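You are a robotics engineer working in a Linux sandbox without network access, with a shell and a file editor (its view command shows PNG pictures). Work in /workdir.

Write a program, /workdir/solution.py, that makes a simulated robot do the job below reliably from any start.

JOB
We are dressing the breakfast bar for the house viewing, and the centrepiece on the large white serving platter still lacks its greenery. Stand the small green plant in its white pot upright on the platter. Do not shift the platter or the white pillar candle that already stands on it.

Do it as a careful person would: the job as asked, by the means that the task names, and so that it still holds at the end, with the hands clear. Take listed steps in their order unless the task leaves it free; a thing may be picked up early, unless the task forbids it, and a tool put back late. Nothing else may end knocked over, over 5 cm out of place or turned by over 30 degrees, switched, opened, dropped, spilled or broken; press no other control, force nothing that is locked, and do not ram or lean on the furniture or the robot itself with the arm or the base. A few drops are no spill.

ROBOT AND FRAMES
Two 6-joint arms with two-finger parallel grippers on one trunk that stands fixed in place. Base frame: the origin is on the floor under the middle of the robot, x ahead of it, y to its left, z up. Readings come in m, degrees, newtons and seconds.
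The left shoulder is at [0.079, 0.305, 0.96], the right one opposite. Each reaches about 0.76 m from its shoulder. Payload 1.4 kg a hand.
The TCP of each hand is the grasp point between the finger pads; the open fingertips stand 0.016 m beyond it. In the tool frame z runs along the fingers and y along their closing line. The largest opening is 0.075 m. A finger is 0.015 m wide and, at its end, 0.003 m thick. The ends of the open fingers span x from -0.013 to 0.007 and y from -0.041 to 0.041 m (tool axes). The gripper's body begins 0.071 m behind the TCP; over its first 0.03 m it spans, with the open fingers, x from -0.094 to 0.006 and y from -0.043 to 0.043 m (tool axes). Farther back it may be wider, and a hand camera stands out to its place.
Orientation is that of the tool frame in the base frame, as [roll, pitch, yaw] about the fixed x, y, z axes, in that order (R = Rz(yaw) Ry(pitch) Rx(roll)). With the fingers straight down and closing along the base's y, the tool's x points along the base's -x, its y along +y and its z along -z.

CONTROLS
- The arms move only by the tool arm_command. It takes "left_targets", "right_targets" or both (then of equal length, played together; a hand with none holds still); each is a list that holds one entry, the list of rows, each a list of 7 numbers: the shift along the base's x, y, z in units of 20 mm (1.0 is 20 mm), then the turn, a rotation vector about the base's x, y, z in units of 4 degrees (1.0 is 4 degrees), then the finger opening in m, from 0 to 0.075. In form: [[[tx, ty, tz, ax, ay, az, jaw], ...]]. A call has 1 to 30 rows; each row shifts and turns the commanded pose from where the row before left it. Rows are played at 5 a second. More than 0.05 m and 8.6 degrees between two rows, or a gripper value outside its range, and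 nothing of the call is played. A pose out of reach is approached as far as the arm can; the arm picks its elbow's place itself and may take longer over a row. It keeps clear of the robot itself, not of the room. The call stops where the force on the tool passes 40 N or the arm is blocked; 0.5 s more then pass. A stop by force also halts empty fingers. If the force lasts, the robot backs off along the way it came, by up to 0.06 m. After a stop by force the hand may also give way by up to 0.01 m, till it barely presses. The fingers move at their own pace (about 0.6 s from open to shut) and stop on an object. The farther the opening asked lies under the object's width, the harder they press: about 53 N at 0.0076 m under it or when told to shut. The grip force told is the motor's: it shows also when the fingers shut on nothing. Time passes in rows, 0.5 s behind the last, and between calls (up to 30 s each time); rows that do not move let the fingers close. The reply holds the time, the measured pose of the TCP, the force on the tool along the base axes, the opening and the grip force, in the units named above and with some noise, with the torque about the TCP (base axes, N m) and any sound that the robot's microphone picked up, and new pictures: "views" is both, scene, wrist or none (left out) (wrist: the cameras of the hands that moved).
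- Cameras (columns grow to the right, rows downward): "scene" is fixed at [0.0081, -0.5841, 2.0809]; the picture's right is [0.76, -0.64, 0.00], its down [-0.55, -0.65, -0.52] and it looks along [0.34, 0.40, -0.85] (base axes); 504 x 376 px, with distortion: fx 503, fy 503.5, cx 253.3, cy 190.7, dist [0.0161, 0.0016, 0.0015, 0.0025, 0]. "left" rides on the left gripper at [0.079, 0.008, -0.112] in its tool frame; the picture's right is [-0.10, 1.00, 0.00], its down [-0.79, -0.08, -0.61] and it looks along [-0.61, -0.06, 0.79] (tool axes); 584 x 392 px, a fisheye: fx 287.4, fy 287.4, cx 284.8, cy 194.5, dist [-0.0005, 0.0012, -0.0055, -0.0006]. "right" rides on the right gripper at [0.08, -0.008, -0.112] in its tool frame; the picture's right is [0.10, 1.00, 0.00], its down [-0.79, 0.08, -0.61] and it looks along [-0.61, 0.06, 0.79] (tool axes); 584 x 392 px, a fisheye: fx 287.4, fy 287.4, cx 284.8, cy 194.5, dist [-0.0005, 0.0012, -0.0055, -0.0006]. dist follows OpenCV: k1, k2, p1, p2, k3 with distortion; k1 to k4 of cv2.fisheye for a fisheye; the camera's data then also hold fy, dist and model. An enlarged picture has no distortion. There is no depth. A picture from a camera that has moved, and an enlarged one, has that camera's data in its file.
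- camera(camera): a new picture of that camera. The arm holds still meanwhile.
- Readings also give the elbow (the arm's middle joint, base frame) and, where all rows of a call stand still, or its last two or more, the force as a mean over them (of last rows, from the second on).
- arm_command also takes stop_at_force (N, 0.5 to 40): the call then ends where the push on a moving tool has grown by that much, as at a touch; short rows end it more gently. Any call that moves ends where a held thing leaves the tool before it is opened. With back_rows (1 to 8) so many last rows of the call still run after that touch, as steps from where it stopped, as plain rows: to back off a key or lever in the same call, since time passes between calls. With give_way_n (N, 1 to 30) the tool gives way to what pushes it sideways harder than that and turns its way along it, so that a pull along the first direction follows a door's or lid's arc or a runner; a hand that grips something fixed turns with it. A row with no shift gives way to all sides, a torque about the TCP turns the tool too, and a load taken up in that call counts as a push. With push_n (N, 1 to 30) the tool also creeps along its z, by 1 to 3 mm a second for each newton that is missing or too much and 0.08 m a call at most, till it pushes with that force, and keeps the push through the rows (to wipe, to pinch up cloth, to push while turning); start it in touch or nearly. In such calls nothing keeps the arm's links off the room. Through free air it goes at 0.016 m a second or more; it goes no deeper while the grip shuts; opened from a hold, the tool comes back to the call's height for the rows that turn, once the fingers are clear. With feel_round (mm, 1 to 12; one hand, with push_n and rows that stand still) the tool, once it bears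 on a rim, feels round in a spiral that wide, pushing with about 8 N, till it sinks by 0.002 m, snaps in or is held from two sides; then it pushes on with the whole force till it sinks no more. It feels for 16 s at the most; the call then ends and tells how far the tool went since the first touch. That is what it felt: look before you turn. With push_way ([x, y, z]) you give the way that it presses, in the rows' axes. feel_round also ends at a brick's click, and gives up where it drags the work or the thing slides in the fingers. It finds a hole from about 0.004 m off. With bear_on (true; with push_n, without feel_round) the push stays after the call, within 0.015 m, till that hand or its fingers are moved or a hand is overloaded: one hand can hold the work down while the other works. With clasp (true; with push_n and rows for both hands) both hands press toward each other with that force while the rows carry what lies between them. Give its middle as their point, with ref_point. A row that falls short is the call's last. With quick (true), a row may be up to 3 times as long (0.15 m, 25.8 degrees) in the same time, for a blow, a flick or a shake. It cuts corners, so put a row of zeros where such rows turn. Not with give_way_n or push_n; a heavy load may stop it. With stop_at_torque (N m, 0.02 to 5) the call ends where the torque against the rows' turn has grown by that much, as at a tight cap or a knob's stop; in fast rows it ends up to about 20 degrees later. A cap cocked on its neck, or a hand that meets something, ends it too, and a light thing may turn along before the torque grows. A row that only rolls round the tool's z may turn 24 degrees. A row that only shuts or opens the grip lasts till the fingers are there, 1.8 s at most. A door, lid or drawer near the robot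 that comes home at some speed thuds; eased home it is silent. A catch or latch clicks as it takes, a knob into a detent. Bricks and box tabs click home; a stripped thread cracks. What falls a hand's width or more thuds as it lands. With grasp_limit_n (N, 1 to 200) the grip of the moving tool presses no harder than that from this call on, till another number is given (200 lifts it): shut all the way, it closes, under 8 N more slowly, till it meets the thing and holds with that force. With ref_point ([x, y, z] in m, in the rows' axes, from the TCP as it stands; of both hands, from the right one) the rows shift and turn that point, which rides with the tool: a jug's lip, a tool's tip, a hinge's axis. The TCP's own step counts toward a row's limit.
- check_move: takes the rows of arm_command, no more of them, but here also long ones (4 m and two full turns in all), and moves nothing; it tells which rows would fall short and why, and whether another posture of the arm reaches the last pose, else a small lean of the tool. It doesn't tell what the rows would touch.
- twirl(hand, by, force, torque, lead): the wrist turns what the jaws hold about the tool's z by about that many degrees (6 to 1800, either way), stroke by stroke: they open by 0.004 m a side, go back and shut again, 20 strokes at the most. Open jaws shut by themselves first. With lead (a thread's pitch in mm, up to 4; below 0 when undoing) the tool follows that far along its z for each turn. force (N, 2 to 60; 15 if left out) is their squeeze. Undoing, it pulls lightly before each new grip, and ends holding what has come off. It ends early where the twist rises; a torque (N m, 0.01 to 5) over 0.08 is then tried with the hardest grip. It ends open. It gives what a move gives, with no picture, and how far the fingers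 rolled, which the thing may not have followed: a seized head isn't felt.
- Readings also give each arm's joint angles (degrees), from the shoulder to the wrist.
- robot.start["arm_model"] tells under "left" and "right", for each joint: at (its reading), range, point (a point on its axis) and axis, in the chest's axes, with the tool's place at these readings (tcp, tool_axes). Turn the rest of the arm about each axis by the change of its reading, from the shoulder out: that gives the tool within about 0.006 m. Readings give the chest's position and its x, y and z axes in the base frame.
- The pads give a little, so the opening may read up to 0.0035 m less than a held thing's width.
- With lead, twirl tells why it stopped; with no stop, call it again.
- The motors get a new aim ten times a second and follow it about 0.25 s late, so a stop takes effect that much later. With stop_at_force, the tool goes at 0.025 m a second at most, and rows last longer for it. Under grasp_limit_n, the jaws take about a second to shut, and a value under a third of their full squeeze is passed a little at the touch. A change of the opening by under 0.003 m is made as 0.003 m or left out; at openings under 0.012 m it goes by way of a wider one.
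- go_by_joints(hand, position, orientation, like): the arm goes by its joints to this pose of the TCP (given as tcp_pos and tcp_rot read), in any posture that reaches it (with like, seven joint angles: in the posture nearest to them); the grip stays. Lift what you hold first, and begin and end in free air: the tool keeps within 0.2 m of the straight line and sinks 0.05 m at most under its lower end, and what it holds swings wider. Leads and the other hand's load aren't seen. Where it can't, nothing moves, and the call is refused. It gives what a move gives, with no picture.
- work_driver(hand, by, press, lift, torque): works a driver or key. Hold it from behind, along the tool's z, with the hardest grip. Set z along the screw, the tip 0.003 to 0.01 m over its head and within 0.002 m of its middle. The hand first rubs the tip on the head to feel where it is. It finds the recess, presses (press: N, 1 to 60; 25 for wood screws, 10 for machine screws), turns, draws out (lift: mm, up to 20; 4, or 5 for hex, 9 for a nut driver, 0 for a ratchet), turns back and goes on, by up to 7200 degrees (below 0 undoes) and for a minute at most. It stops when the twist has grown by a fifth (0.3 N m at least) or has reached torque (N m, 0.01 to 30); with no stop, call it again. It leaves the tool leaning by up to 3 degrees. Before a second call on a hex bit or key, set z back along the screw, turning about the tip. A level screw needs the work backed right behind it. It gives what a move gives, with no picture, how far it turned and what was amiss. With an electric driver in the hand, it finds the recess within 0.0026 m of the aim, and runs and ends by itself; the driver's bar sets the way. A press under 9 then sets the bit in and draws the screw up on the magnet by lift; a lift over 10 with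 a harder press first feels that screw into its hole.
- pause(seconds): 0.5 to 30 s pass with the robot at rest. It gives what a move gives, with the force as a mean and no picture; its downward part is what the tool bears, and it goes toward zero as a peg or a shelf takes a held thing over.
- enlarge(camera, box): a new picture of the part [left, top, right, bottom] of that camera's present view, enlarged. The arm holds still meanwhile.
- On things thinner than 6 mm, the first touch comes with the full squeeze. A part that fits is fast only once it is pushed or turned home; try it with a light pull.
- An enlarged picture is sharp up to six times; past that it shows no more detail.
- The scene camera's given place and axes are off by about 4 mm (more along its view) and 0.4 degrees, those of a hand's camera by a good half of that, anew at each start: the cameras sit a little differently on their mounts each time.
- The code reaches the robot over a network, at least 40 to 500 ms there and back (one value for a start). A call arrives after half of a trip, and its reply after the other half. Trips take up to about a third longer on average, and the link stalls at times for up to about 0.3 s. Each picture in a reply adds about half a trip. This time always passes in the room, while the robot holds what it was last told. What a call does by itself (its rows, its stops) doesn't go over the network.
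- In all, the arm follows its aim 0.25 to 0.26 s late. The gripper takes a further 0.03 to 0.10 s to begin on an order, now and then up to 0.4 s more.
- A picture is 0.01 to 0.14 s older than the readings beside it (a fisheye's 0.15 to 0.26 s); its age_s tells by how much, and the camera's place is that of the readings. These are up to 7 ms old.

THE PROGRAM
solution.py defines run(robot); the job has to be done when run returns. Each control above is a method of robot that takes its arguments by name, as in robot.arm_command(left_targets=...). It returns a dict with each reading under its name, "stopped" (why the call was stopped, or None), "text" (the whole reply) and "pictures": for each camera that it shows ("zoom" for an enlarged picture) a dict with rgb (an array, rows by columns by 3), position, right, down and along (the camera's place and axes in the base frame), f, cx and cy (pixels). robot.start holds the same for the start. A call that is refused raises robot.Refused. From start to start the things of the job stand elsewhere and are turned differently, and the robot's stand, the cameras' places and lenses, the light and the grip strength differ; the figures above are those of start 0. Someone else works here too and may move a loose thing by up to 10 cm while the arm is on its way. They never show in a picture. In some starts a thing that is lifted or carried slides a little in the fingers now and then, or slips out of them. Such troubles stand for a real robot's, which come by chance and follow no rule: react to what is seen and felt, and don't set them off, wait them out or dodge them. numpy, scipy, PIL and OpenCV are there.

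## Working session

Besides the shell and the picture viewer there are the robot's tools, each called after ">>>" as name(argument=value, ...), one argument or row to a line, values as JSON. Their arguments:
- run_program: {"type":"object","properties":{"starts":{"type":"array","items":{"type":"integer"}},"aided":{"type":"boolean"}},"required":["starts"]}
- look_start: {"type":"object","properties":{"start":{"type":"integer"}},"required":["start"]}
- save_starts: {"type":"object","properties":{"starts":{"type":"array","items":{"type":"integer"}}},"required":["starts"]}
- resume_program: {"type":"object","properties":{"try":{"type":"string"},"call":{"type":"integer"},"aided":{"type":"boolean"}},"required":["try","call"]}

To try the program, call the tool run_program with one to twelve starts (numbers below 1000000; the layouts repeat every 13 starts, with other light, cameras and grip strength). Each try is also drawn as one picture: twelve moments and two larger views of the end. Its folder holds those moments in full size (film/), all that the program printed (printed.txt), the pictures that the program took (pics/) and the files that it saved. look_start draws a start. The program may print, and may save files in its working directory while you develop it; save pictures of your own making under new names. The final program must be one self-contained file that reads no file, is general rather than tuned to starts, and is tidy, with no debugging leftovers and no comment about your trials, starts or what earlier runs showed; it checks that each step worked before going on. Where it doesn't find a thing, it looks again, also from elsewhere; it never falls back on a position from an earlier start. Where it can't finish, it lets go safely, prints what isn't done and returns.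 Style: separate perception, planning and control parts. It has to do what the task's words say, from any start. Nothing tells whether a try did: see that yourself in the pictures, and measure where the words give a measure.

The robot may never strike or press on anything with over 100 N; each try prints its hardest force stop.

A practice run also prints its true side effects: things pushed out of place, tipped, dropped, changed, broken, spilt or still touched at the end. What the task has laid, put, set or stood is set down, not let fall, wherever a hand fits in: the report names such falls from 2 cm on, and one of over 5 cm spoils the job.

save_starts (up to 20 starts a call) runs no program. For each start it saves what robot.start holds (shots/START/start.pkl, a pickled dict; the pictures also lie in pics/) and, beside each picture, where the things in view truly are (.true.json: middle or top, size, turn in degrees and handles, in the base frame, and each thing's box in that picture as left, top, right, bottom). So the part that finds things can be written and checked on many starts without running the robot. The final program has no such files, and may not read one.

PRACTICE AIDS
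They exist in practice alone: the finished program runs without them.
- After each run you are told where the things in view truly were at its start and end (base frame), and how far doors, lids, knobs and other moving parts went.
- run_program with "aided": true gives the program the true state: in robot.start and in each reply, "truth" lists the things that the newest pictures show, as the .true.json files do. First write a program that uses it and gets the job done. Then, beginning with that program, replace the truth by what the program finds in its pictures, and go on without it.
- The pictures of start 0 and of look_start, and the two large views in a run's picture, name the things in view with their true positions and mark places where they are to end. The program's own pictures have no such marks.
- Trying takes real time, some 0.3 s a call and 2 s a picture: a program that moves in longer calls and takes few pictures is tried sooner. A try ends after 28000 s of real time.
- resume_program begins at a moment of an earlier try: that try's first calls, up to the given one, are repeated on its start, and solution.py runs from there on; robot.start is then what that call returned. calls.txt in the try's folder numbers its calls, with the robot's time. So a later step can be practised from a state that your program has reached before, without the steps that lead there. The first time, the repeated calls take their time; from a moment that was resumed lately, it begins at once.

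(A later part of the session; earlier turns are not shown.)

```bash
cd /workdir && wc -l src/*.py && cat src/a_head.py src/b_perc.py
```

```text
  184 src/a_head.py
  348 src/b_perc.py
  158 src/b_perc2.py
  336 src/c_plan.py
  188 src/d_ctrl.py
  220 src/e_job.py
 1434 total
"""Stand the small pot plant upright on the serving platter, beside the candle.

The leaves are wider than the jaws open, so the pot is pinched from the side,
under the leaves, with the fingers' straight edges up.  A plant that is out of
the placing arm's reach is handed on by way of the counter, and one that has
fallen over is stood up again.

Parts: geometry, perception, planning, control, and the job itself.
Lengths are in metres and angles in degrees unless a name says otherwise.
"""
from contextlib import suppress
from dataclasses import dataclass

import cv2
import numpy as np
from scipy.optimize import least_squares
from scipy.spatial.transform import Rotation

HANDS = ("left", "right")
UP = np.array([0.0, 0.0, 1.0])
COUNTER_Z = 0.9
JAW_OPEN = 0.075

# The pot is a tapered cup with a rounded foot and a lip; heights count from its foot.
FOOT_RADIUS, FOOT_ROUNDING = 0.01784, 0.0028
WALL_RADIUS, WALL_TOP = 0.02665, 0.0563
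LIP_RADIUS, LIP_TOP = 0.0286, 0.0627
TAPER = (WALL_RADIUS - FOOT_RADIUS - FOOT_ROUNDING) / (WALL_TOP - FOOT_ROUNDING)
CROWN_HEIGHT, CROWN_RADIUS, CROWN_DEPTH = 0.089, 0.048, 0.02
CROWN_PROFILE = ((0.063, 0.072, 0.078, 0.084, 0.096, 0.102, 0.11),      # heights, and the radius at each
                 (0.025, 0.038, 0.047, 0.049, 0.043, 0.034, 0.012))
PLANT_HEIGHT = 0.11
LYING_TILT = 72.0

PLATTER_RADIUS, WELL_RADIUS = 0.135, 0.079
RIM_Z, WELL_Z = COUNTER_Z + 0.024, COUNTER_Z + 0.005
CANDLE_RADIUS, CANDLE_TOP = 0.034, COUNTER_Z + 0.124
TRINKET_RADIUS, TRINKET_TOP = 0.019, COUNTER_Z + 0.017

NEAR_LOOK, FAR_LOOK = 0.105, 0.135      # how far from its hold a hand stands to look at the pot
TRAVEL_Z = CANDLE_TOP + 0.025
GRIP_FORCE = 35.0


# ================================================================= geometry

def unit(v):
    return v / np.maximum(np.linalg.norm(v, axis=-1, keepdims=True), 1e-12)


def dot(a, b):
    return (a * b).sum(-1)


def wrap(radians):
    return (radians + np.pi) % (2 * np.pi) - np.pi


def turn(rotation_vector):
    return Rotation.from_rotvec(rotation_vector).as_matrix()


def turn_between(start, end):
    """Rotation vector that takes one orientation to another."""
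    return Rotation.from_matrix(end @ start.T).as_rotvec()


def level(heading):
    """Horizontal unit vector(s) along a compass heading."""
    a = np.radians(heading)
    return np.stack([np.cos(a), np.sin(a), 0 * a], -1)


def heading_of(v):
    return np.degrees(np.arctan2(v[..., 1], v[..., 0]))


def tilted(tilt, heading):
    """Unit vector that leans from the vertical towards a heading."""
    return np.cos(np.radians(tilt)) * UP + np.sin(np.radians(tilt)) * level(heading)


def flat_distance(a, b):
    return np.hypot(a[..., 0] - b[..., 0], a[..., 1] - b[..., 1])


def at_height(point, z):
    return np.array([point[0], point[1], z])


def grid(reach, step):
    """Square grid of 2-D offsets."""
    ticks = np.arange(-round(reach / step), round(reach / step) + 1) * step
    return np.stack(np.meshgrid(ticks, ticks), -1).reshape(-1, 2)


@dataclass
class Pose:
    """Place and axes of a tool; both may carry leading batch dimensions."""
    p: np.ndarray
    R: np.ndarray

    def __getitem__(self, index):
        return Pose(self.p[index], self.R[index])

    def __matmul__(self, other):
        return Pose(self.p + (self.R @ other.p[..., None])[..., 0], self.R @ other.R)

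    def inverse(self):
        return Pose(-self.p @ self.R, self.R.T)

    def points(self, local):
        return self.p[..., None, :] + local @ np.swapaxes(self.R, -1, -2)

    def shifted(self, shift):
        return Pose(self.p + shift, self.R)

    def turned(self, rotation_vector, pivot):
        Q = turn(rotation_vector)
        return Pose(pivot + Q @ (self.p - pivot), Q @ self.R)

    def towards(self, other, share):
        return Pose(self.p + share * (other.p - self.p),
                    turn(share * turn_between(self.R, other.R)) @ self.R)

    def gap_to(self, other):
        """Distance and angle to another pose."""
        return (np.linalg.norm(other.p - self.p),
                np.degrees(np.linalg.norm(turn_between(self.R, other.R))))


class Kinematics:
    """Forward and closed-form inverse kinematics of one arm (joints in radians)."""

    def __init__(self, start, hand):
        model, used = start["arm_model"][hand], [0, 1, 3, 4, 5, 6]
        chest = np.array(start["chest position"])
        self.rest = np.radians(model["at"])[used]
        self.limits = np.radians(model["range"])[used]
        self.pivots = np.array(model["point"])[used] + chest
        self.axes = unit(np.array(model["axis"])[used])
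        self.tool = Pose(np.array(model["tcp"]) + chest,
                         Rotation.from_matrix(np.array(model["tool_axes"]).T).as_matrix())
        pivots, axes, fingers = self.pivots, self.axes, self.tool.R[:, 2]
        self.root = pivots[0]
        meet = np.linalg.lstsq(np.stack([axes[4], -axes[5]], 1), pivots[5] - pivots[4], rcond=None)[0]
        wrist = pivots[4] + meet[0] * axes[4]
        self.wrist_to_tool = self.tool.R.T @ (self.tool.p - wrist)
        outward = np.cross(axes[1], UP)
        chain = [(P - self.root) @ outward + 1j * P[2] for P in (*pivots[1:4], wrist)]
        self.shoulder, self.links = chain[0], np.abs(np.diff(chain))
        self.signs = np.sign([axes[0][2], -1, -1, -1, axes[4] @ np.cross(fingers, axes[1]), axes[5] @ fingers])
        self.rest_angles = self._angles(self.tool)[0]

    def _angles(self, pose):
        """Geometric joint angles, and how much stretch the elbow has left."""
        wrist = self.wrist(pose)
        out = (wrist - self.root) * [1, 1, 0]
        across = np.cross(UP, unit(out))
        y, z = pose.R[..., 1], pose.R[..., 2]
        link = np.angle(dot(z, unit(out)) + 1j * z[..., 2])
        upper, fore, last = self.links
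        span = np.linalg.norm(out, axis=-1) + 1j * wrist[..., 2] - last * np.exp(1j * link) - self.shoulder
        bend = np.arccos(np.clip((np.abs(span) ** 2 - upper ** 2 - fore ** 2) / (2 * upper * fore), -1, 1))
        lift = np.angle(span) + np.arctan2(fore * np.sin(bend), upper + fore * np.cos(bend))
        y0 = unit(across - dot(across, z)[..., None] * z)
        angles = [np.arctan2(out[..., 1], out[..., 0]), lift, -bend, link - lift + bend,
                  np.arcsin(np.clip(dot(z, across), -1, 1)), np.arctan2(dot(np.cross(y0, y), z), dot(y0, y))]
        return np.stack(angles, -1), upper + fore - np.abs(span)

    def wrist(self, pose):
        return pose.p - pose.R @ self.wrist_to_tool

    def solve(self, pose):
        angles, stretch = self._angles(pose)
        q = self.rest + self.signs * wrap(angles - self.rest_angles)
        q[..., 5] = wrap(q[..., 5])
        return q, stretch

    def pose(self, q):
        R, t = np.eye(3), np.zeros(3)
        for pivot, Q in zip(self.pivots, turn(self.axes * (q - self.rest)[:, None])):
            t, R = t + R @ (pivot - Q @ pivot), R @ Q
        return Pose(R @ self.tool.p + t, R @ self.tool.R)


# =============================================================== perception

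class View:
    """One picture with its camera: projection, rays and colour measures."""

    def __init__(self, picture, doubt=None):
        self.rgb = np.asarray(picture["rgb"])
        self.size = np.array(self.rgb.shape[1::-1])
        self.eye = np.array(picture["position"], float)
        self.axes = np.array([picture["right"], picture["down"], picture["along"]], float)
        self.focal = np.array([picture["f"], picture.get("fy", picture["f"])], float)
        self.centre = np.array([picture["cx"], picture["cy"]], float)
        self.fisheye = picture.get("model") == "fisheye"
        self.dist = picture.get("dist")
        self._doubt = doubt
        self._tones = {}
        self._leaves = None

    def doubt(self, point):
        """Columns of twists about `point`: one standard deviation each of the camera's unknown error."""
        if self._doubt is None:     # the fixed camera sets the frame; only its distance is left open
            return np.concatenate([0.012 * unit(point - self.eye), np.zeros(3)])[:, None]
        shift, spin = self._doubt[:3], self._doubt[3:]
        return np.vstack([shift + np.cross(spin.T, point).T, spin])

    def _distort(self, xy):
        if self.dist is None:
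            return xy
        k, r2 = self.dist, dot(xy, xy)[..., None]
        if self.fisheye:
            return xy * (1 + r2 * (k[0] + r2 * (k[1] + r2 * (k[2] + r2 * k[3]))))
        r2 = np.minimum(r2, 4.0)
        skew = np.array([k[3], k[2]])
        return xy * (1 + r2 * (k[0] + r2 * (k[1] + r2 * k[4])) + 2 * (xy @ skew)[..., None]) + r2 * skew

    def pixel(self, points):
        d = (points - self.eye) @ self.axes.T
        if self.fisheye:
            off = np.linalg.norm(d[..., :2], axis=-1, keepdims=True) + 1e-12
            xy = d[..., :2] / off * np.minimum(np.arctan2(off, d[..., 2:]), 1.6)
        else:
            xy = d[..., :2] / np.maximum(d[..., 2:], 1e-3)
        return self.centre + self.focal * self._distort(xy)

    def ray(self, uv):
        xy = seen = (np.asarray(uv, float) - self.centre) / self.focal
        for _ in range(4):
            xy = xy + seen - self._distort(xy)
        angle = np.linalg.norm(xy, axis=-1, keepdims=True)
        if self.fisheye:
            return np.concatenate([np.sin(angle) * unit(xy), np.cos(angle)], -1) @ self.axes
        return unit(np.concatenate([xy, np.ones_like(angle)], -1)) @ self.axes

    def on_level(self, uv, z):
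        """Where the rays through these pixels meet a horizontal plane."""
        d = self.ray(uv)
        return self.eye + d * (z - self.eye[2]) / np.minimum(d[..., 2:], -1e-3)

    def scale(self, point):
        """Pixels per metre at a point."""
        side = unit(np.cross(point - self.eye, self.axes[1])) * 1e-3
        return np.linalg.norm(self.pixel(point + side) - self.pixel(point)) * 1e3

    def shows(self, uv, margin=2):
        return ((uv >= margin) & (uv <= self.size - 1 - margin)).all(-1)

    def tones(self, blur):
        """Log brightness and two colour contrasts; their steps do not depend on the light."""
        blur = round(max(blur, 0.7), 1)
        if blur not in self._tones:
            c = np.log(cv2.GaussianBlur(self.rgb.astype(np.float32), (0, 0), blur) + 12)
            self._tones[blur] = np.dstack([c.mean(2), 2 * (c[..., 2] - c[..., 0]), 2 * (c[..., 1] - c[..., 0])])
        return self._tones[blur]

    def leaves(self):
        """Mask of leaf-green pixels."""
        if self._leaves is None:
            c = np.log(cv2.GaussianBlur(self.rgb.astype(np.float32), (0, 0), 0.8) + 4)
            over_red, over_blue = c[..., 1] - c[..., 0], c[..., 1] - c[..., 2]
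            self._leaves = ((over_red > 0.14) & (over_blue > 0.12) & (over_red + over_blue > 0.4)).astype(np.float32)
        return self._leaves


def sample(image, uv):
    """Bilinear look-up at an array of pixel positions."""
    flat = uv.reshape(-1, 2).astype(np.float32)
    rows = np.resize(flat, (-(-len(flat) // 1024), 1024, 2))
    values = cv2.remap(image, rows, None, cv2.INTER_LINEAR, borderMode=cv2.BORDER_REPLICATE)
    return values.reshape(-1, *image.shape[2:])[:len(flat)].reshape(*uv.shape[:-1], *image.shape[2:])


def edge_frames(view, points, ahead):
    """Pixels of outline points, with the outline's direction and normal in the picture."""
    uv = view.pixel(points)
    along = unit(view.pixel(ahead) - uv)
    return uv, along, np.stack([along[..., 1], -along[..., 0]], -1)


def edge_strength(tones, uv, along, normal, reach):
    """From 0 to 1: how clearly an edge runs through each pixel in the expected direction."""
    across, lengthwise = (np.linalg.norm(sample(tones, uv + reach * d) - sample(tones, uv - reach * d), axis=-1)
                          for d in (normal, along))
    step = np.maximum(across - lengthwise, 0)
    return step / (step + 0.15)


def snap_to_edges(view, points, ahead, reach):
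    """The strongest edge within `reach` pixels of each outline point: pixels, normals, weights."""
    uv, along, normal = edge_frames(view, points, ahead)
    offsets = np.arange(-reach - 0.5, reach + 0.51, 0.25)
    lines = uv[:, None] + offsets[:, None] * normal[:, None]
    profile = sum(sample(view.tones(0.9), lines + k * along[:, None]) for k in (-1.5, 0, 1.5)) / 3
    slope, offsets = np.linalg.norm(profile[:, 4:] - profile[:, :-4], axis=-1), offsets[2:-2]
    best = (slope * np.exp(-0.5 * (offsets / (0.7 * reach)) ** 2)).argmax(1)
    slope = slope[np.arange(len(best)), best]
    leafy = sample(view.leaves(), lines).mean(1) > 0.15
    return uv + offsets[best, None] * normal, normal, slope / (slope + 0.04) * view.shows(uv) * ~leafy


def fit_edges(view, outline, pivot, spread, shift, reaches):
    """Move an outline onto the picture's edges.

    The outline may shift and turn about `pivot` by `spread @ draw`, where `draw` is a priori
    standard normal.  Returns the draw, its covariance, and the share of the unhidden points that match.
    """
    scale = view.scale(pivot)
    noise = 1.0 + 6e-4 * scale

    def placed(draw):
        twist = spread @ draw
        Q = turn(twist[3:])
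        eye = pivot + (view.eye - pivot - twist[:3]) @ Q
        return [pivot + twist[:3] + (P - pivot) @ Q.T for P in outline(eye)]

    def misses(draw):
        return dot(view.pixel(placed(draw)[0]) - found, normal)

    def residuals(draw):
        miss = misses(draw) / noise
        return np.concatenate([weight * np.sign(miss) * np.sqrt(np.log1p((3 * miss) ** 2)) / 3, draw])

    draw = np.linalg.pinv(spread[:3]) @ shift
    for reach in reaches:
        found, normal, weight = snap_to_edges(view, *placed(draw), max(2.0, reach * scale))
        fit = least_squares(residuals, draw, max_nfev=12)
        draw = fit.x
    matched = (np.abs(misses(draw)) < 0.6 * noise) & (weight > 0.35)
    return draw, np.linalg.inv(fit.jac.T @ fit.jac), matched.sum() / max((weight > 0).sum(), len(weight) / 3)


def wall_radius(height):
    return FOOT_RADIUS + FOOT_ROUNDING + TAPER * (height - FOOT_ROUNDING)


@dataclass
class Plant:
    """The middle of the pot's foot, and the unit axis from there to the leaves."""
    foot: np.ndarray
    axis: np.ndarray

    BODY_POINTS = 52        # the outline's first points lie on the wall and foot, the rest on the lip

    def at(self, height):
        return self.foot + height * self.axis

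    @property
    def tilt(self):
        return np.degrees(np.arccos(np.clip(self.axis[2], -1, 1)))

    @classmethod
    def resting(cls, place, axis, floor):
        """The plant with its foot over `place`, let down until it touches the floor."""
        lean = np.hypot(axis[0], axis[1])
        pot = FOOT_ROUNDING * (axis[2] - 1) - FOOT_RADIUS * lean
        crown = CROWN_HEIGHT * axis[2] - np.hypot(0.9 * CROWN_RADIUS * lean, CROWN_DEPTH * axis[2])
        return cls(at_height(place, floor - min(pot, crown)), axis)

    def rings(self, eye):
        """A maker of points around the axis (angle 0 faces the eye), and the angle of the wall's silhouette."""
        height = (eye - self.foot) @ self.axis
        out = eye - self.at(height)
        near, side = unit(out), np.cross(self.axis, unit(out))

        def ring(radius, z, angle):
            radius, z, angle = (v[:, None] for v in np.broadcast_arrays(radius, z, angle))
            return self.foot + radius * (np.cos(angle) * near + np.sin(angle) * side) + z * self.axis

        return ring, np.arccos(np.clip(wall_radius(height) / max(np.linalg.norm(out), 1e-6), -0.95, 0.95))

    def outline(self, eye):
        """Points on the pot's visible edges, and for each a point a little farther along the edge."""
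        ring, grazing = self.rings(eye)
        z, sweep = np.linspace(0.006, 0.052, 16), np.linspace(-0.85, 0.85, 20)
        points = [ring(wall_radius(z), z, side * grazing) for side in (-1, 1)]
        ahead = [ring(wall_radius(z + 1e-3), z + 1e-3, side * grazing) for side in (-1, 1)]
        from_below = (eye - self.foot) @ self.axis < 0
        arc = np.pi - sweep * (np.pi - grazing) if from_below else sweep * grazing
        core = ring(FOOT_RADIUS, FOOT_ROUNDING, arc)
        step = ring(FOOT_RADIUS, FOOT_ROUNDING, arc + 0.05) - core
        outward = unit(np.cross(step, eye - core))
        outward *= -np.sign(dot(outward, self.at(0.03) - core))[:, None]
        points.append(core + FOOT_ROUNDING * outward)
        ahead.append(points[-1] + step)
        rim = LIP_RADIUS if (eye - self.foot) @ self.axis < LIP_TOP else LIP_RADIUS - 0.0018
        for radius, z in ((LIP_RADIUS, WALL_TOP), (rim, LIP_TOP)):
            points.append(ring(radius, z, 1.5 * sweep[::2]))
            ahead.append(ring(radius, z, 1.5 * sweep[::2] + 0.05))
        return np.vstack(points), np.vstack(ahead)

    def patches(self, eye):
        """Points that should show bare pot, and points that should show leaves."""
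        ring, grazing = self.rings(eye)
        z, angle = (v.ravel() for v in np.meshgrid([0.005, 0.015, 0.025], [-0.6, 0.0, 0.6]))
        around = np.linspace(0, 2 * np.pi, 12, endpoint=False)
        return ring(wall_radius(z), z, angle * grazing), ring(0.6 * CROWN_RADIUS, CROWN_HEIGHT, around)


def match_plant(view, plant, reach, step=0.002, depths=(0.0,)):
    """Slide a plant across the line of sight to where it matches best: (score, shift)."""
    sight = unit(plant.at(0.03) - view.eye)
    side = unit(np.cross(sight, view.axes[1]))
    shifts = grid(reach, step) @ np.array([side, np.cross(sight, side)])
    pixels = step * view.scale(plant.foot)
    tones, leaves = view.tones(0.5 * pixels), view.leaves()
    best = (-np.inf, None)
    for depth in depths:
        trial = Plant(plant.foot + depth * sight, plant.axis)
        points, ahead = trial.outline(view.eye)
        _, along, normal = edge_frames(view, points, ahead)
        uv, bare, crown = (view.pixel(P + shifts[:, None]) for P in (points, *trial.patches(view.eye)))
        hidden = np.maximum(sample(leaves, uv), ~view.shows(uv))
        strength = edge_strength(tones, uv, along, normal, max(1.2, pixels)) * (1 - hidden) + 0.2 * hidden
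        greenness = np.where(view.shows(crown), sample(leaves, crown), 0.7).mean(1)
        score = (strength[:, :Plant.BODY_POINTS].mean(1) + 0.25 * strength[:, Plant.BODY_POINTS:].mean(1)
                 + 0.25 * (greenness - 1) - 0.2 * sample(leaves, bare).mean(1))
        if score.max() > best[0]:
            best = (score.max(), shifts[score.argmax()] + depth * sight)
    return best


def resting_axes(step=15):
    """The ways a plant comes to rest: standing, on its side, or on its leaves."""
    lying = [tilted(LYING_TILT, heading) for heading in range(0, 360, step)]
    return [UP, *lying, -UP, *(tilted(162, heading) for heading in range(0, 360, 60))]


def resting_leeway(plant, slack):
    """How far a resting plant may shift and turn from an estimate (columns of twists)."""
    if plant.tilt < 30:
        return np.diag([slack, slack, 0.0005, 0.003, 0.003, 0.003])
    if plant.tilt < 120:
        return np.diag([1.5 * slack, 1.5 * slack, 0.001, 0.06, 0.06, 0.3])
    return np.diag([1.5 * slack, 1.5 * slack, 0.004, 0.2, 0.2, 0.2])


def find_crowns(view):
    """Rays to the leaf-green patches that could be the small plant on the counter, likeliest first."""
    solid = cv2.morphologyEx(view.leaves().astype(np.uint8), cv2.MORPH_CLOSE, np.ones((5, 5)))
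    count, _, stats, middles = cv2.connectedComponentsWithStats(solid)
    crowns = []
    for area, middle in zip(stats[1:count, cv2.CC_STAT_AREA], middles[1:count]):
        place = view.on_level(middle, COUNTER_Z + 0.065)
        size = area / (np.pi * (0.04 * view.scale(place)) ** 2)
        if 0.2 < size < 2.5 and 0.2 < place[0] < 0.85 and abs(place[1]) < 0.65:
            crowns.append((abs(np.log(size)), middle))
    return [middle for _, middle in sorted(crowns, key=lambda crown: crown[0])]


def resting_guesses(view, crown, floor_at):
    """The plant in each way of resting, with its leaves on the given pixel."""
    guesses = []
    for flat_axis in resting_axes():
        axis, height = flat_axis, COUNTER_Z + 0.06
        for _ in range(3):
            leaves = view.on_level(crown, height)
            place = leaves - CROWN_HEIGHT * axis
            axis = unit(flat_axis + (floor_at(leaves) - floor_at(place)) / CROWN_HEIGHT * UP)
            plant = Plant.resting(place, axis, floor_at(place))
            height = plant.at(CROWN_HEIGHT)[2]
        guesses.append(plant)
    return guesses


def swung_guesses(plant):
    """The plant as estimated and, unless it stands, swung a little about its leaves."""
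    swings = [0.0] if plant.tilt < 30 else [0.0, -12.0, 12.0, -24.0, 24.0]
    axes = turn(np.radians(swings)[:, None] * UP) @ plant.axis
    return [Plant(plant.at(0.05) - 0.05 * axis, axis) for axis in axes]


@dataclass
class Crown:
    """How the leaves appear in a picture, compared with where a plant's crown should be."""
    offset: np.ndarray      # from the expected middle to the one that is seen
    width: float            # extent across the picture, as a share of a full crown's
    height: float           # the same down the picture


def sight_crown(view, plant):
    """The leaves at or near this plant's crown, or None."""
    middle = plant.at(CROWN_HEIGHT)
    pixel, radius = view.pixel(middle), CROWN_RADIUS * view.scale(middle)
    kernel = cv2.getStructuringElement(cv2.MORPH_ELLIPSE, (2 * int(radius / 8) + 3,) * 2)
    solid = cv2.morphologyEx(view.leaves().astype(np.uint8), cv2.MORPH_CLOSE, kernel)
    solid = cv2.morphologyEx(solid, cv2.MORPH_OPEN, kernel)
    outlines = [outline for outline in cv2.findContours(solid, cv2.RETR_EXTERNAL, cv2.CHAIN_APPROX_SIMPLE)[0]
                if cv2.pointPolygonTest(outline, tuple(map(float, pixel)), True) > -0.5 * radius]
    moments = max(map(cv2.moments, outlines), key=lambda m: m["m00"], default=None)
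    if moments is None or moments["m00"] < 0.08 * np.pi * radius ** 2:
        return None
    ray = view.ray(np.array([moments["m10"], moments["m01"]]) / moments["m00"])
    across = plant.axis if abs(ray @ plant.axis) > 0.7 else ray
    return Crown(view.eye + ray * ((middle - view.eye) @ across) / (ray @ across) - middle,
                 *(2 * np.sqrt(moments[spread] / moments["m00"]) / radius for spread in ("mu20", "mu02")))


@dataclass
class Sighting:
    """A fitted thing, how well it matched, and what the fit says about the camera's error."""
    thing: object
    score: float
    matched: float
    camera_draw: np.ndarray
    camera_covariance: np.ndarray

    @property
    def sure(self):
        return self.score >= 0.42 and self.matched >= 0.6


def sight_plant(view, guesses, reach, slack=0.03, depths=(0.0,)):
    """Match each guess roughly, fit the best few closely, and keep the best of those."""
    rough = sorted(((*match_plant(view, guess, reach, depths=depths), guess) for guess in guesses),
                   key=lambda trial: -trial[0])
    sightings = []
    for score, shift, guess in rough[:3]:
        if score < rough[0][0] - 0.15:
            break
        leeway = resting_leeway(guess, slack)
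        spread = np.hstack([leeway, -view.doubt(guess.foot)])
        draw, covariance, matched = fit_edges(view, guess.outline, guess.foot, spread, shift, (0.004, 0.002, 0.0012))
        seen, actual = (Plant(guess.foot + twist[:3], turn(twist[3:]) @ guess.axis)
                        for twist in (spread @ draw, leeway @ draw[:6]))
        score = match_plant(view, seen, 0.0, step=0.001)[0] - 0.004 * draw @ draw
        sightings.append(Sighting(actual, score, matched, draw[6:], covariance[6:, 6:]))
    return max(sightings, key=lambda sighting: sighting.score)
```

```bash
cd /workdir && cat src/b_perc2.py
```

```text
@dataclass
class Round:
    """An upright round thing: the middle of its top, and its radius."""
    top: np.ndarray
    radius: float

    def rim(self, _eye=None):
        angles = np.arange(0, 360, 4)
        return self.top + self.radius * level(angles), self.top + self.radius * level(angles + 1)

    def pillar(self, eye):
        """The top's far edge, the foot's near edge and the two sides of a pillar on the platter."""
        away = heading_of(self.top - eye)
        grazing = 90 + np.degrees(np.arcsin(min(self.radius / max(flat_distance(self.top, eye), 1e-6), 0.9)))
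        arc, foot = away + np.linspace(-80, 80, 20), at_height(self.top, WELL_Z + 0.003)
        drops = np.linspace(0.008, self.top[2] - WELL_Z - 0.012, 16)[:, None] * UP
        sides = np.vstack([self.top + self.radius * level(away + side * grazing) - drops for side in (-1, 1)])
        ends = [np.vstack([self.top - 0.002 * UP + self.radius * level(angles), foot - self.radius * level(angles)])
                for angles in (arc, arc + 1)]
        return np.vstack([ends[0], sides]), np.vstack([ends[1], sides + 1e-3 * UP])


def counter_places(step, z):
    """A grid over the part of the counter that the arms can reach."""
    x, y = np.meshgrid(np.arange(0.3, 0.82, step), np.arange(-0.6, 0.6, step))
    return np.stack([x.ravel(), y.ravel(), np.full(x.size, z)], -1)


def around(point, reach, step):
    """A level grid around a point."""
    offsets = grid(reach, step)
    return point + np.column_stack([offsets, np.zeros(len(offsets))])


def whiter_inside(view, places, inner, outer):
    """For circles about each place, at points all the way round: the step in whiteness from outer to inner."""
    spokes = level(np.arange(0, 360, 15))
    tones = view.tones(1.0)
    whiteness = tones[..., 0] + tones[..., 1] / 3
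    inside, outside = (view.pixel(places[:, None] + radius * spokes) for radius in (inner, outer))
    steps = sample(whiteness, inside) - sample(whiteness, outside)
    return np.where(view.shows(inside, 0) & view.shows(outside, 0), steps, np.nan)


def sight_platter(view, places, slack):
    """The platter at the likeliest of these places, fitted by its rim; it lies within `slack` of the middle one."""
    steps = whiter_inside(view, places, PLATTER_RADIUS - 0.007, PLATTER_RADIUS + 0.007)
    scores = np.nan_to_num(np.clip(steps / 0.25, -1, 1)).mean(1)
    found = places[scores.argmax()]
    platter = Round(found if slack > 0.01 else places.mean(0), PLATTER_RADIUS)
    leeway = np.diag([slack, slack, 0.0005, 0.001, 0.001, 0.001])
    spread = np.hstack([leeway, -view.doubt(platter.top)])
    draw, covariance, matched = fit_edges(view, platter.rim, platter.top, spread, found - platter.top,
                                          (0.008, 0.004, 0.002))
    platter = Round(platter.top + (leeway @ draw[:6])[:3], PLATTER_RADIUS)
    return Sighting(platter, scores.max(), matched, draw[6:], covariance[6:, 6:])


def sight_candle(view, platter):
    """The pillar candle on the platter, and how well it matched."""
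    shifts = around(np.zeros(3), WELL_RADIUS - CANDLE_RADIUS + 0.015, 0.002)
    candle = Round(at_height(platter.top, CANDLE_TOP), CANDLE_RADIUS)
    points, ahead = candle.pillar(view.eye)
    _, along, normal = edge_frames(view, points, ahead)
    pixels = 0.0015 * view.scale(candle.top)
    strength = edge_strength(view.tones(0.5 * pixels), view.pixel(points + shifts[:, None]), along, normal,
                             max(1.2, pixels))
    scores = np.sqrt(strength).mean(1)
    return Round(candle.top + shifts[scores.argmax()], CANDLE_RADIUS), scores.max()


def find_trinkets(view, plant):
    """Small pale things on the counter, such as a tealight."""
    places = counter_places(0.004, TRINKET_TOP)
    steps = np.sort(whiter_inside(view, places, 0.5 * TRINKET_RADIUS, 1.8 * TRINKET_RADIUS), axis=1)
    seen = np.isfinite(steps).sum(1)
    scores = np.where(seen >= 9, steps[np.arange(len(steps)), seen // 6], 0.0)
    for height in np.linspace(0, CROWN_HEIGHT, 5):
        rays = unit(places - view.eye)
        scores[np.linalg.norm(np.cross(rays, plant.at(height) - view.eye), axis=1) < LIP_RADIUS] = 0
    trinkets = []
    while scores.max() > 0.35:
        trinkets.append(Round(places[scores.argmax()], TRINKET_RADIUS))
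        scores[flat_distance(places, trinkets[-1].top) < 2 * TRINKET_RADIUS] = 0
    return trinkets


class Cameras:
    """Takes the pictures, and finds things in them.  What a hand's camera sees also calibrates its arm."""

    def __init__(self, robot, arms):
        self.robot, self.arms = robot, {arm.hand: arm for arm in arms}

    def _view(self, camera, picture):
        return self.arms[camera].view(picture) if camera in self.arms else View(picture)

    def picture(self, camera):
        return self._view(camera, self.robot.camera(camera=camera)["pictures"][camera])

    def close_up(self, camera, view, point, radius):
        """An enlarged picture around a point; the view itself where enlarging would not help."""
        middle, reach = view.pixel(point), radius * view.scale(point)
        low, high = np.maximum(middle - reach, 0), np.minimum(middle + reach, view.size)
        if (high - low).min() < 20 or ((high - low) / view.size).max() > 0.6:
            return view
        reply = self.robot.enlarge(camera=camera, box=[int(edge) for edge in (*low, *high)])
        return self._view(camera, reply["pictures"]["zoom"])

    def search_platter(self, camera):
        """The platter and its candle, or None."""
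        view = self.picture(camera)
        rough = sight_platter(view, counter_places(0.007, RIM_Z), 0.03)
        if rough.score < 0.45:
            return None
        view = self.close_up(camera, view, rough.thing.top + 0.02 * UP, 0.15)
        platter = sight_platter(view, around(rough.thing.top, 0.012, 0.003), 0.03)
        candle, score = sight_candle(view, platter.thing)
        return (platter.thing, candle) if platter.score > 0.45 and score > 0.45 else None

    def search_plant(self, camera, floor_at, unlikeliness):
        """The best sighting of the plant anywhere on the counter, or None."""
        view, sightings = self.picture(camera), []
        for crown in find_crowns(view)[:3]:
            place = view.on_level(crown, COUNTER_Z + 0.065)
            close = self.close_up(camera, view, place, 0.125)
            crown = min(find_crowns(close) or [close.pixel(place)],
                        key=lambda pixel: np.linalg.norm(pixel - close.pixel(place)))
            sighting = sight_plant(close, resting_guesses(close, crown, floor_at), 0.022)
            sighting.score -= unlikeliness(sighting.thing)
            if sighting.sure:
                return sighting
            sightings.append(sighting)
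        return max(sightings, key=lambda sighting: sighting.score, default=None)

    def recheck_plant(self, arm, plant, slack):
        """The plant as a hand's camera sees it near an estimate, or None."""
        view = self.close_up(arm.hand, self.picture(arm.hand), plant.at(0.03), 0.065)
        sighting = sight_plant(view, swung_guesses(plant), 0.012 + 3 * slack, slack, depths=(-0.014, 0.0, 0.014))
        if sighting.score < 0.3 or sighting.matched < 0.5:
            return None
        arm.learn(sighting)
        return sighting.thing

    def shows_standing(self, camera, plant):
        """Are the leaves where those of this standing plant belong, and as large?"""
        view = self.close_up(camera, self.picture(camera), plant.at(0.06), 0.125)
        crown = sight_crown(view, plant)
        return crown is not None and np.linalg.norm(crown.offset) < 0.03 and crown.width > 0.6

    def recheck_platter(self, arm, platter):
        """Calibrate an arm on the platter's rim; tells whether the rim was seen."""
        sighting = sight_platter(self.picture(arm.hand), around(platter.top, 0.03, 0.003), 0.0005)
        seen = sighting.score > 0.2 and sighting.matched > 0.3
        if seen:
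            arm.learn(sighting)
        return seen
```

```bash
cd /workdir && cat src/c_plan.py
```

```text
# ================================================================= planning

def finger_profile():
    """A finger's outline in the tool's x and z, with its thickness, from the straight edge round to the heel."""
    corners = np.array([(0.008, -0.055, 0.020), (0.005, 0.016, 0.004), (-0.008, 0.016, 0.004), (-0.017, 0.0, 0.006),
                        (-0.034, -0.016, 0.010), (-0.054, -0.033, 0.015), (-0.074, -0.042, 0.020),
                        (-0.090, -0.046, 0.022)])
    pieces = [np.linspace(a, b, count, endpoint=False)
              for a, b, count in zip(corners, corners[1:], (9, 1, 1, 2, 4, 3, 2))]
    return np.vstack([*pieces, corners[-1:]])


def hand_points():
    """Points on the fingers (from shut on the pot to wide open), the body, the camera and the wrist."""
    points = [(x, side * y, z) for x, z, thickness in finger_profile()[8:] for side in (-1, 1)
              for y in (WALL_RADIUS, JAW_OPEN / 2 + thickness)]
    for x, half, z in ((0.008, 0.057, -0.055), (-0.094, 0.045, -0.07), (-0.094, 0.045, -0.1), (0.1, 0.02, -0.112),
                       (0.105, 0.02, -0.135), (-0.08, 0.04, -0.2), (0.0, 0.04, -0.2)):
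        points += [(x, -half, z), (x, half, z)]
    return np.array(points)


def plant_points():
    """Points on the plant's outside, about its own upright axis."""
    return np.vstack([radius * level(np.arange(0, 360, 30)) + height * UP for radius, height in
                      ((0.02, 0.0), (LIP_RADIUS, LIP_TOP), (0.053, 0.076), (0.048, 0.1), (0.03, PLANT_HEIGHT))])


HAND_POINTS, PLANT_POINTS = hand_points(), plant_points()


@dataclass
class Surface:
    """The counter with what stands on it."""
    platter: Round
    candle: Round
    trinkets: tuple = ()

    def floor(self, points, margin=0.0):
        """Height of the counter or the platter; each place counts as lying `margin` nearer to the rim."""
        out = flat_distance(points, self.platter.top)
        dish = np.interp(out + margin, (WELL_RADIUS, WELL_RADIUS + 0.014, PLATTER_RADIUS),
                         (WELL_Z, WELL_Z + 0.01, RIM_Z))
        return np.where(out < PLATTER_RADIUS + margin, dish, COUNTER_Z)

    @property
    def things(self):
        return self.candle, *self.trinkets

    def is_served(self, plant):
        return plant.tilt < 10 and flat_distance(plant.foot, self.platter.top) < WELL_RADIUS - 0.01

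    def clearance(self, points, margin, things):
        """The least height of the points (last axis but one) over the floor and the given things."""
        z = self.floor(points, margin)
        for thing in things:
            under = flat_distance(points, thing.top) < thing.radius + 0.007
            z = np.where(under, np.maximum(z, thing.top[2]), z)
        return (points[..., 2] - z).min(-1)


def grip_pose(lean, height, short=0.0):
    """The tool beside an upright plant at the origin, pointing along +x and `lean` degrees down."""
    lean, height, short = np.broadcast_arrays(np.radians(lean), height, short)
    sin, cos, zero = np.sin(lean), np.cos(lean), 0 * lean
    axes = [np.stack(v, -1) for v in ((sin, zero, cos), (zero, zero - 1, zero), (cos, zero, -sin))]
    return Pose(np.stack([-short, zero, height], -1), np.stack(axes, -1))


def grip_on(plant, tool):
    """The grip that results when the jaws shut and draw the plant into their middle plane."""
    closing = tool.R[:, 1]
    axis = unit(plant.axis - (plant.axis @ closing) * closing)
    forward = np.cross(axis, closing)
    foot = plant.at(0.035) - 0.035 * axis
    lean = np.degrees(np.arctan2(-tool.R[:, 2] @ axis, tool.R[:, 2] @ forward))
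    return grip_pose(lean, (tool.p - foot) @ axis, (foot - tool.p) @ forward)


def held_plant(tool, grip):
    frame = tool @ grip.inverse()
    return Plant(frame.p, frame.R[:, 2])


def into_leaves(grips, half_opening):
    """How deep the fingers reach into the crown at each grip."""
    x, z, _ = finger_profile().T
    edge = np.stack([x, 0 * x, z], -1)
    edge = np.vstack([edge[:-1] + share * np.diff(edge, axis=0) for share in (0, 0.33, 0.67)])
    points = grips.points(np.vstack([edge + [0, side * half_opening, 0] for side in (-1, 1)]))
    crown = np.interp(points[..., 2], *CROWN_PROFILE, left=0, right=0)
    return np.maximum(crown - np.hypot(points[..., 0], points[..., 1]), 0).max(-1)


def usable_grips():
    """Grips on the pot that keep the fingers fairly clear of the leaves, and their costs."""
    standing = [(lean, height, 0.004) for lean in range(40, 56, 3) for height in np.arange(0.028, 0.047, 0.002)]
    others = [(lean, height, 0.0) for lean in range(-170, 40, 10) for height in (0.03, 0.04)]
    lean, height, short = np.array(standing + others).T
    grips = grip_pose(lean, height, short)
    depth = into_leaves(grips, wall_radius(0.04))
    costs = (depth / 0.006) ** 2 + np.abs(height - 0.04) / 0.02
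    return grips[depth < 0.012], costs[depth < 0.012]


def rolled_grips(grips):
    """Each grip also rolled a little and moved towards its lower finger, which adds reach; and the added costs."""
    rolls = np.array([0.0, -5, 5, -10, 10, -14, 14, -18, 18])[:, None]
    shifts = np.clip(-rolls / 10, -1, 1) * [0, 0.006, 0]
    rolled = Pose((grips.p + shifts[:, None]).reshape(-1, 3),
                  (turn(np.radians(rolls) * [1, 0, 0])[:, None] @ grips.R).reshape(-1, 3, 3))
    return rolled, np.repeat((rolls / 8) ** 2, len(grips.p)) + (into_leaves(rolled, JAW_OPEN / 2) / 0.008) ** 2


def tipped_grips(grip):
    """The grip with the plant a little aslant or aloft, as it may still be let go; and the added costs."""
    ways = np.array([(roll, pitch, drop) for roll in (0, -4, 4) for pitch in (0, -3, 3, -6, 6, -9, 9)
                     for drop in (0, 0.003, 0.006, 0.01)])
    spins, slants = np.radians(ways * [1, 1, 0]), np.hypot(ways[:, 0], ways[:, 1])
    lifts = ways[:, 2] + FOOT_RADIUS * np.radians(slants)
    return Pose(lifts[:, None] * UP, turn(spins)) @ grip, (slants / 5.5) ** 2 + ways[:, 2] / 0.004


def way_out(hold, axis):
    """The direction in which a hand backs off a plant: along the fingers, but staying under the leaves."""
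    back, forward = -hold.R[..., 2], unit(np.cross(axis, hold.R[..., 1]))
    outward, rise = dot(back, forward)[..., None], dot(back, axis)[..., None]
    return unit(outward * forward + np.minimum(rise, 0.27 * np.abs(outward)) * axis)


def holds_on(plant, grips):
    """Tool poses [grip, way] for every way round the plant."""
    sideways = unit(np.cross(UP, plant.axis) if 3 < plant.tilt < 177 else np.cross(plant.axis, [1.0, 0, 0]))
    frame = np.stack([np.cross(sideways, plant.axis), sideways, plant.axis], -1)
    around = turn(np.radians(np.arange(0, 360, 4.0))[:, None] * UP)
    return Pose(plant.foot, frame @ around) @ grips[:, None]


@dataclass
class Move:
    """One arm's hold on the plant, either to take it up or to put it down."""
    arm: object
    hold: Pose
    plant: Plant
    cost: float

    def backed(self, distance, rise=0.0):
        return self.hold.shifted(distance * way_out(self.hold, self.plant.axis) + rise * UP)

    @property
    def near_look(self):
        return self.arm.nearest(self.backed(NEAR_LOOK, 0.012))

    @property
    def far_look(self):
        far = self.backed(FAR_LOOK, 0.04)
        return self.arm.nearest(far) if self.arm.nearest(far).gap_to(far)[0] < 0.015 else self.near_look


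class Planner:
    """Chooses holds and stopovers so that the plant ends upright on the platter in few, safe carries."""

    CARRY_COST, LYING_COST = 4.0, 15.0
    SIDES = (-1, 1)     # the hand keeps rolled to one side during a carry, so that the plant never turns over

    def __init__(self, arms, surface):
        self.arms, self.surface = arms, surface
        self.grips, self.grip_costs = usable_grips()
        goals, goal_costs = self._platter_places()
        self.places = goals + self._counter_places()
        tables = np.array([self._hold_table(arm) for arm in arms]) + self.grip_costs / 2   # arm, side, place, grip
        self.to_go = np.concatenate([goal_costs, np.full(len(self.places) - len(goals), np.inf)])
        lying = self.LYING_COST * np.array([plant.tilt > 30 for plant in self.places])
        for _ in range(4):
            self.once_held = (tables + self.to_go[:, None]).min(2) + self.CARRY_COST
            self.to_go[len(goals):] = ((tables + self.once_held[:, :, None]).min((0, 1, 3)) + lying)[len(goals):]

    def _platter_places(self):
        """Places on the platter's flat well, the cheaper the farther from the candle."""
        spots = at_height(self.surface.platter.top, WELL_Z) + (WELL_RADIUS - 0.025) * level(np.arange(0, 360, 7.5))
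        room = flat_distance(spots, self.surface.candle.top) - CANDLE_RADIUS - CROWN_RADIUS
        return [Plant(spot, UP) for spot in spots[room > 0.004]], np.maximum(0.022 - room[room > 0.004], 0) / 0.005

    def _counter_places(self):
        """Stopovers between the arms, no nearer to the counter's edge than the platter reaches."""
        platter, places = self.surface.platter.top, []
        side = 1 if platter[1] < 0.1 else -1
        for column, x in enumerate((-0.135, -0.1, -0.065, -0.03)):
            for row, y in enumerate((0.17, 0.21, 0.25, 0.29, 0.33, 0.37)):
                middle = platter + [x, side * y, 0]
                if any(flat_distance(middle, thing.top) < thing.radius + 0.075
                       for thing in (self.surface.platter, *self.surface.trinkets)):
                    continue
                places.append(Plant(at_height(middle, COUNTER_Z), UP))
                if column % 2 and row % 2:
                    places += [Plant.resting(middle - 0.05 * level(heading), tilted(LYING_TILT - 4, heading), COUNTER_Z)
                               for heading in range(0, 360, 30)]
        return places

    def _hold_table(self, arm):
        rows = []
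        for plant in self.places:
            costs, joints = self._hold_costs(arm, holds_on(plant, self.grips), plant)
            rows.append([np.where(self._on_side(joints, side), costs, np.inf).min(1) for side in self.SIDES])
        return np.swapaxes(rows, 0, 1)

    @staticmethod
    def _on_side(joints, side):
        return side * joints[..., 5] > -np.radians(40)

    def _hold_costs(self, arm, holds, plant):
        """Cost of each hold, from its reach and its clearance and those of the way to it; also its joints."""
        costs, joints = np.full(holds.p.shape[:-1], np.inf), np.zeros((*holds.p.shape[:-1], 6))
        usable = holds.R[..., 2, 2] < -0.3
        joints[usable], slack = arm.reach(holds[usable])
        usable[usable], slack = slack > 1.5, slack[slack > 1.5]
        holds = holds[usable]
        back = way_out(holds, plant.axis)
        points, clearance, candle = holds.points(HAND_POINTS), self.surface.clearance, [self.surface.candle]
        gap = clearance(points, 0.003, candle)
        cost = np.maximum(9 - slack, 0) / 4 + np.maximum(0.005 - gap, 0) / 0.002
        cost += np.where(gap < 0, np.inf, 0) + 3.0 * (clearance(points, 0.003, self.surface.trinkets) < 0)
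        for distance, rise in ((0.02, 0.008), (0.05, 0.02), (NEAR_LOOK, 0.02)):
            shift = distance * back + rise * UP
            cost += np.where(clearance(points + shift[:, None], 0.003, candle) < 0.002, np.inf, 0)
        look = holds.shifted(NEAR_LOOK * back)
        cost += np.maximum(3 - arm.reach(look)[1], 0) / 2
        wrist = arm.kinematics.wrist(look)
        for other in self.arms:
            if other is not arm:
                cost += np.maximum(0.14 - flat_distance(wrist, other.kinematics.root), 0) / 0.01
                cost += np.maximum(0.19 - flat_distance(wrist, other.home.p), 0) / 0.02
        costs[usable] = cost + np.maximum(0.13 - wrist[:, 0], 0) / 0.01
        return costs, joints

    @staticmethod
    def _change_costs(arm, joints, planned):
        """Cost of the way from where the arm is, and of departing from a move that is under way."""
        costs = 0.5 * np.linalg.norm(joints - arm.joints, axis=-1)
        if planned is None:
            return costs
        change = np.linalg.norm(joints - arm.reach(planned.hold)[0], axis=-1) if planned.arm is arm else np.inf
        return costs + np.minimum(3 * change, 3.0)

    def pick(self, plant, failed=(), planned=None):
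        """The best way to take the plant up, or None; holds like those that failed are avoided."""
        grips, extra = rolled_grips(self.grips)
        base = np.arange(len(extra)) % len(self.grip_costs)
        holds = holds_on(plant, grips)
        extra = (extra + self.grip_costs[base] / 2)[:, None]
        for move in failed:
            if flat_distance(move.plant.foot, plant.foot) < 0.03:
                extra = extra + 2.0 * (dot(holds.R[..., 2], move.hold.R[:, 2]) > np.cos(np.radians(12)))
        moves = []
        for arm, once_held in zip(self.arms, self.once_held):
            costs, joints = self._hold_costs(arm, holds, plant)
            costs += np.min([np.where(self._on_side(joints, side), rest[base, None], np.inf)
                             for side, rest in zip(self.SIDES, once_held)], 0)
            moves.append(best_move(arm, holds, plant, costs + extra + self._change_costs(arm, joints, planned)))
        return cheapest(moves)

    def put(self, arm, grip, planned=None):
        """The best way to put down the plant that is held with this grip, or None."""
        grips, extra = tipped_grips(grip)
        sides = [side for side in self.SIDES if self._on_side(arm.joints, side)]
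        to_go = np.minimum(self.to_go, 100.0)
        best = None
        for index in np.argsort(to_go):
            if best and to_go[index] > best.cost:
                break
            plant = self.places[index]
            holds = holds_on(plant, grips)
            costs, joints = self._hold_costs(arm, holds, plant)
            costs += np.where(np.any([self._on_side(joints, side) for side in sides], 0), 0, np.inf)
            costs += extra[:, None] + self._change_costs(arm, joints, planned) + to_go[index]
            best = cheapest([best, best_move(arm, holds, plant, costs)])
        return best

    def way_in(self, move):
        """Poses from the near look to the hold, raised where the hand has to pass over something."""
        poses, rise = [move.hold], 0.0
        for distance in np.linspace(0, NEAR_LOOK, 16)[1:]:
            gap = self.surface.clearance(move.backed(distance).points(HAND_POINTS), 0.006, self.surface.things)
            rise = min(max(rise, 0.006 - gap), 0.5 * distance)
            poses.append(move.backed(distance, rise))
        return poses[::-1]

    def headroom(self, pose, grip, things):
        """How far a hand and the plant in it are above what is under them."""
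        return self.surface.clearance(pose.points(np.vstack([HAND_POINTS, grip.inverse().points(PLANT_POINTS)])),
                                      0.012, things)

    def carry_route(self, arm, grip, goal):
        """Poses that take the held plant over a goal, low above the counter, so that it cannot fall far."""
        def rise_needed(pose):
            arriving = flat_distance(pose.p, goal.p) < 0.025
            return 0.014 - self.headroom(pose, grip, () if arriving else self.surface.things)

        return route(arm, goal, rise_needed)


def travel_route(arm, goal):
    """Poses that take the empty hand to a goal, above everything on the counter."""
    return [*route(arm, goal, lambda pose: TRAVEL_Z - pose.points(HAND_POINTS)[:, 2].min()), goal]


def route(arm, goal, rise_needed):
    """The straight way by the joints, with the shoulder turned to give each pose the height that it needs."""
    start, end = arm.joints, arm.reach(goal)[0]
    count = 2 + int(max(np.degrees(np.abs(end - start).max()) / 3, arm.pose.gap_to(goal)[0] / 0.012))
    joints = np.linspace(start, end, count)
    apart = np.abs(np.subtract.outer(range(count), range(count)))
    rises = np.zeros(count)
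    for _ in range(3):
        poses = [arm.pose_at(q, rise) for q, rise in zip(joints, rises)]
        rises = np.maximum((rises + [rise_needed(pose) for pose in poses] - 0.006 * apart).max(1), 0)
    return [arm.pose_at(q, rise) for q, rise in zip(joints, rises)]


def lookouts(arm):
    """Poses from which a hand's camera overlooks the counter."""
    inward = -np.sign(arm.kinematics.root[1])
    for heading in (15 * inward, 50 * inward):
        yield Pose(at_height(arm.kinematics.root + 0.33 * level(heading), COUNTER_Z + 0.2),
                   turn(np.radians(heading + 180) * UP) @ grip_pose(110, 0).R)


def best_move(arm, holds, plant, costs):
    best = np.unravel_index(costs.argmin(), costs.shape)
    return Move(arm, holds[best], plant, costs[best]) if np.isfinite(costs[best]) else None


def cheapest(moves):
    return min(filter(None, moves), key=lambda move: move.cost, default=None)
```

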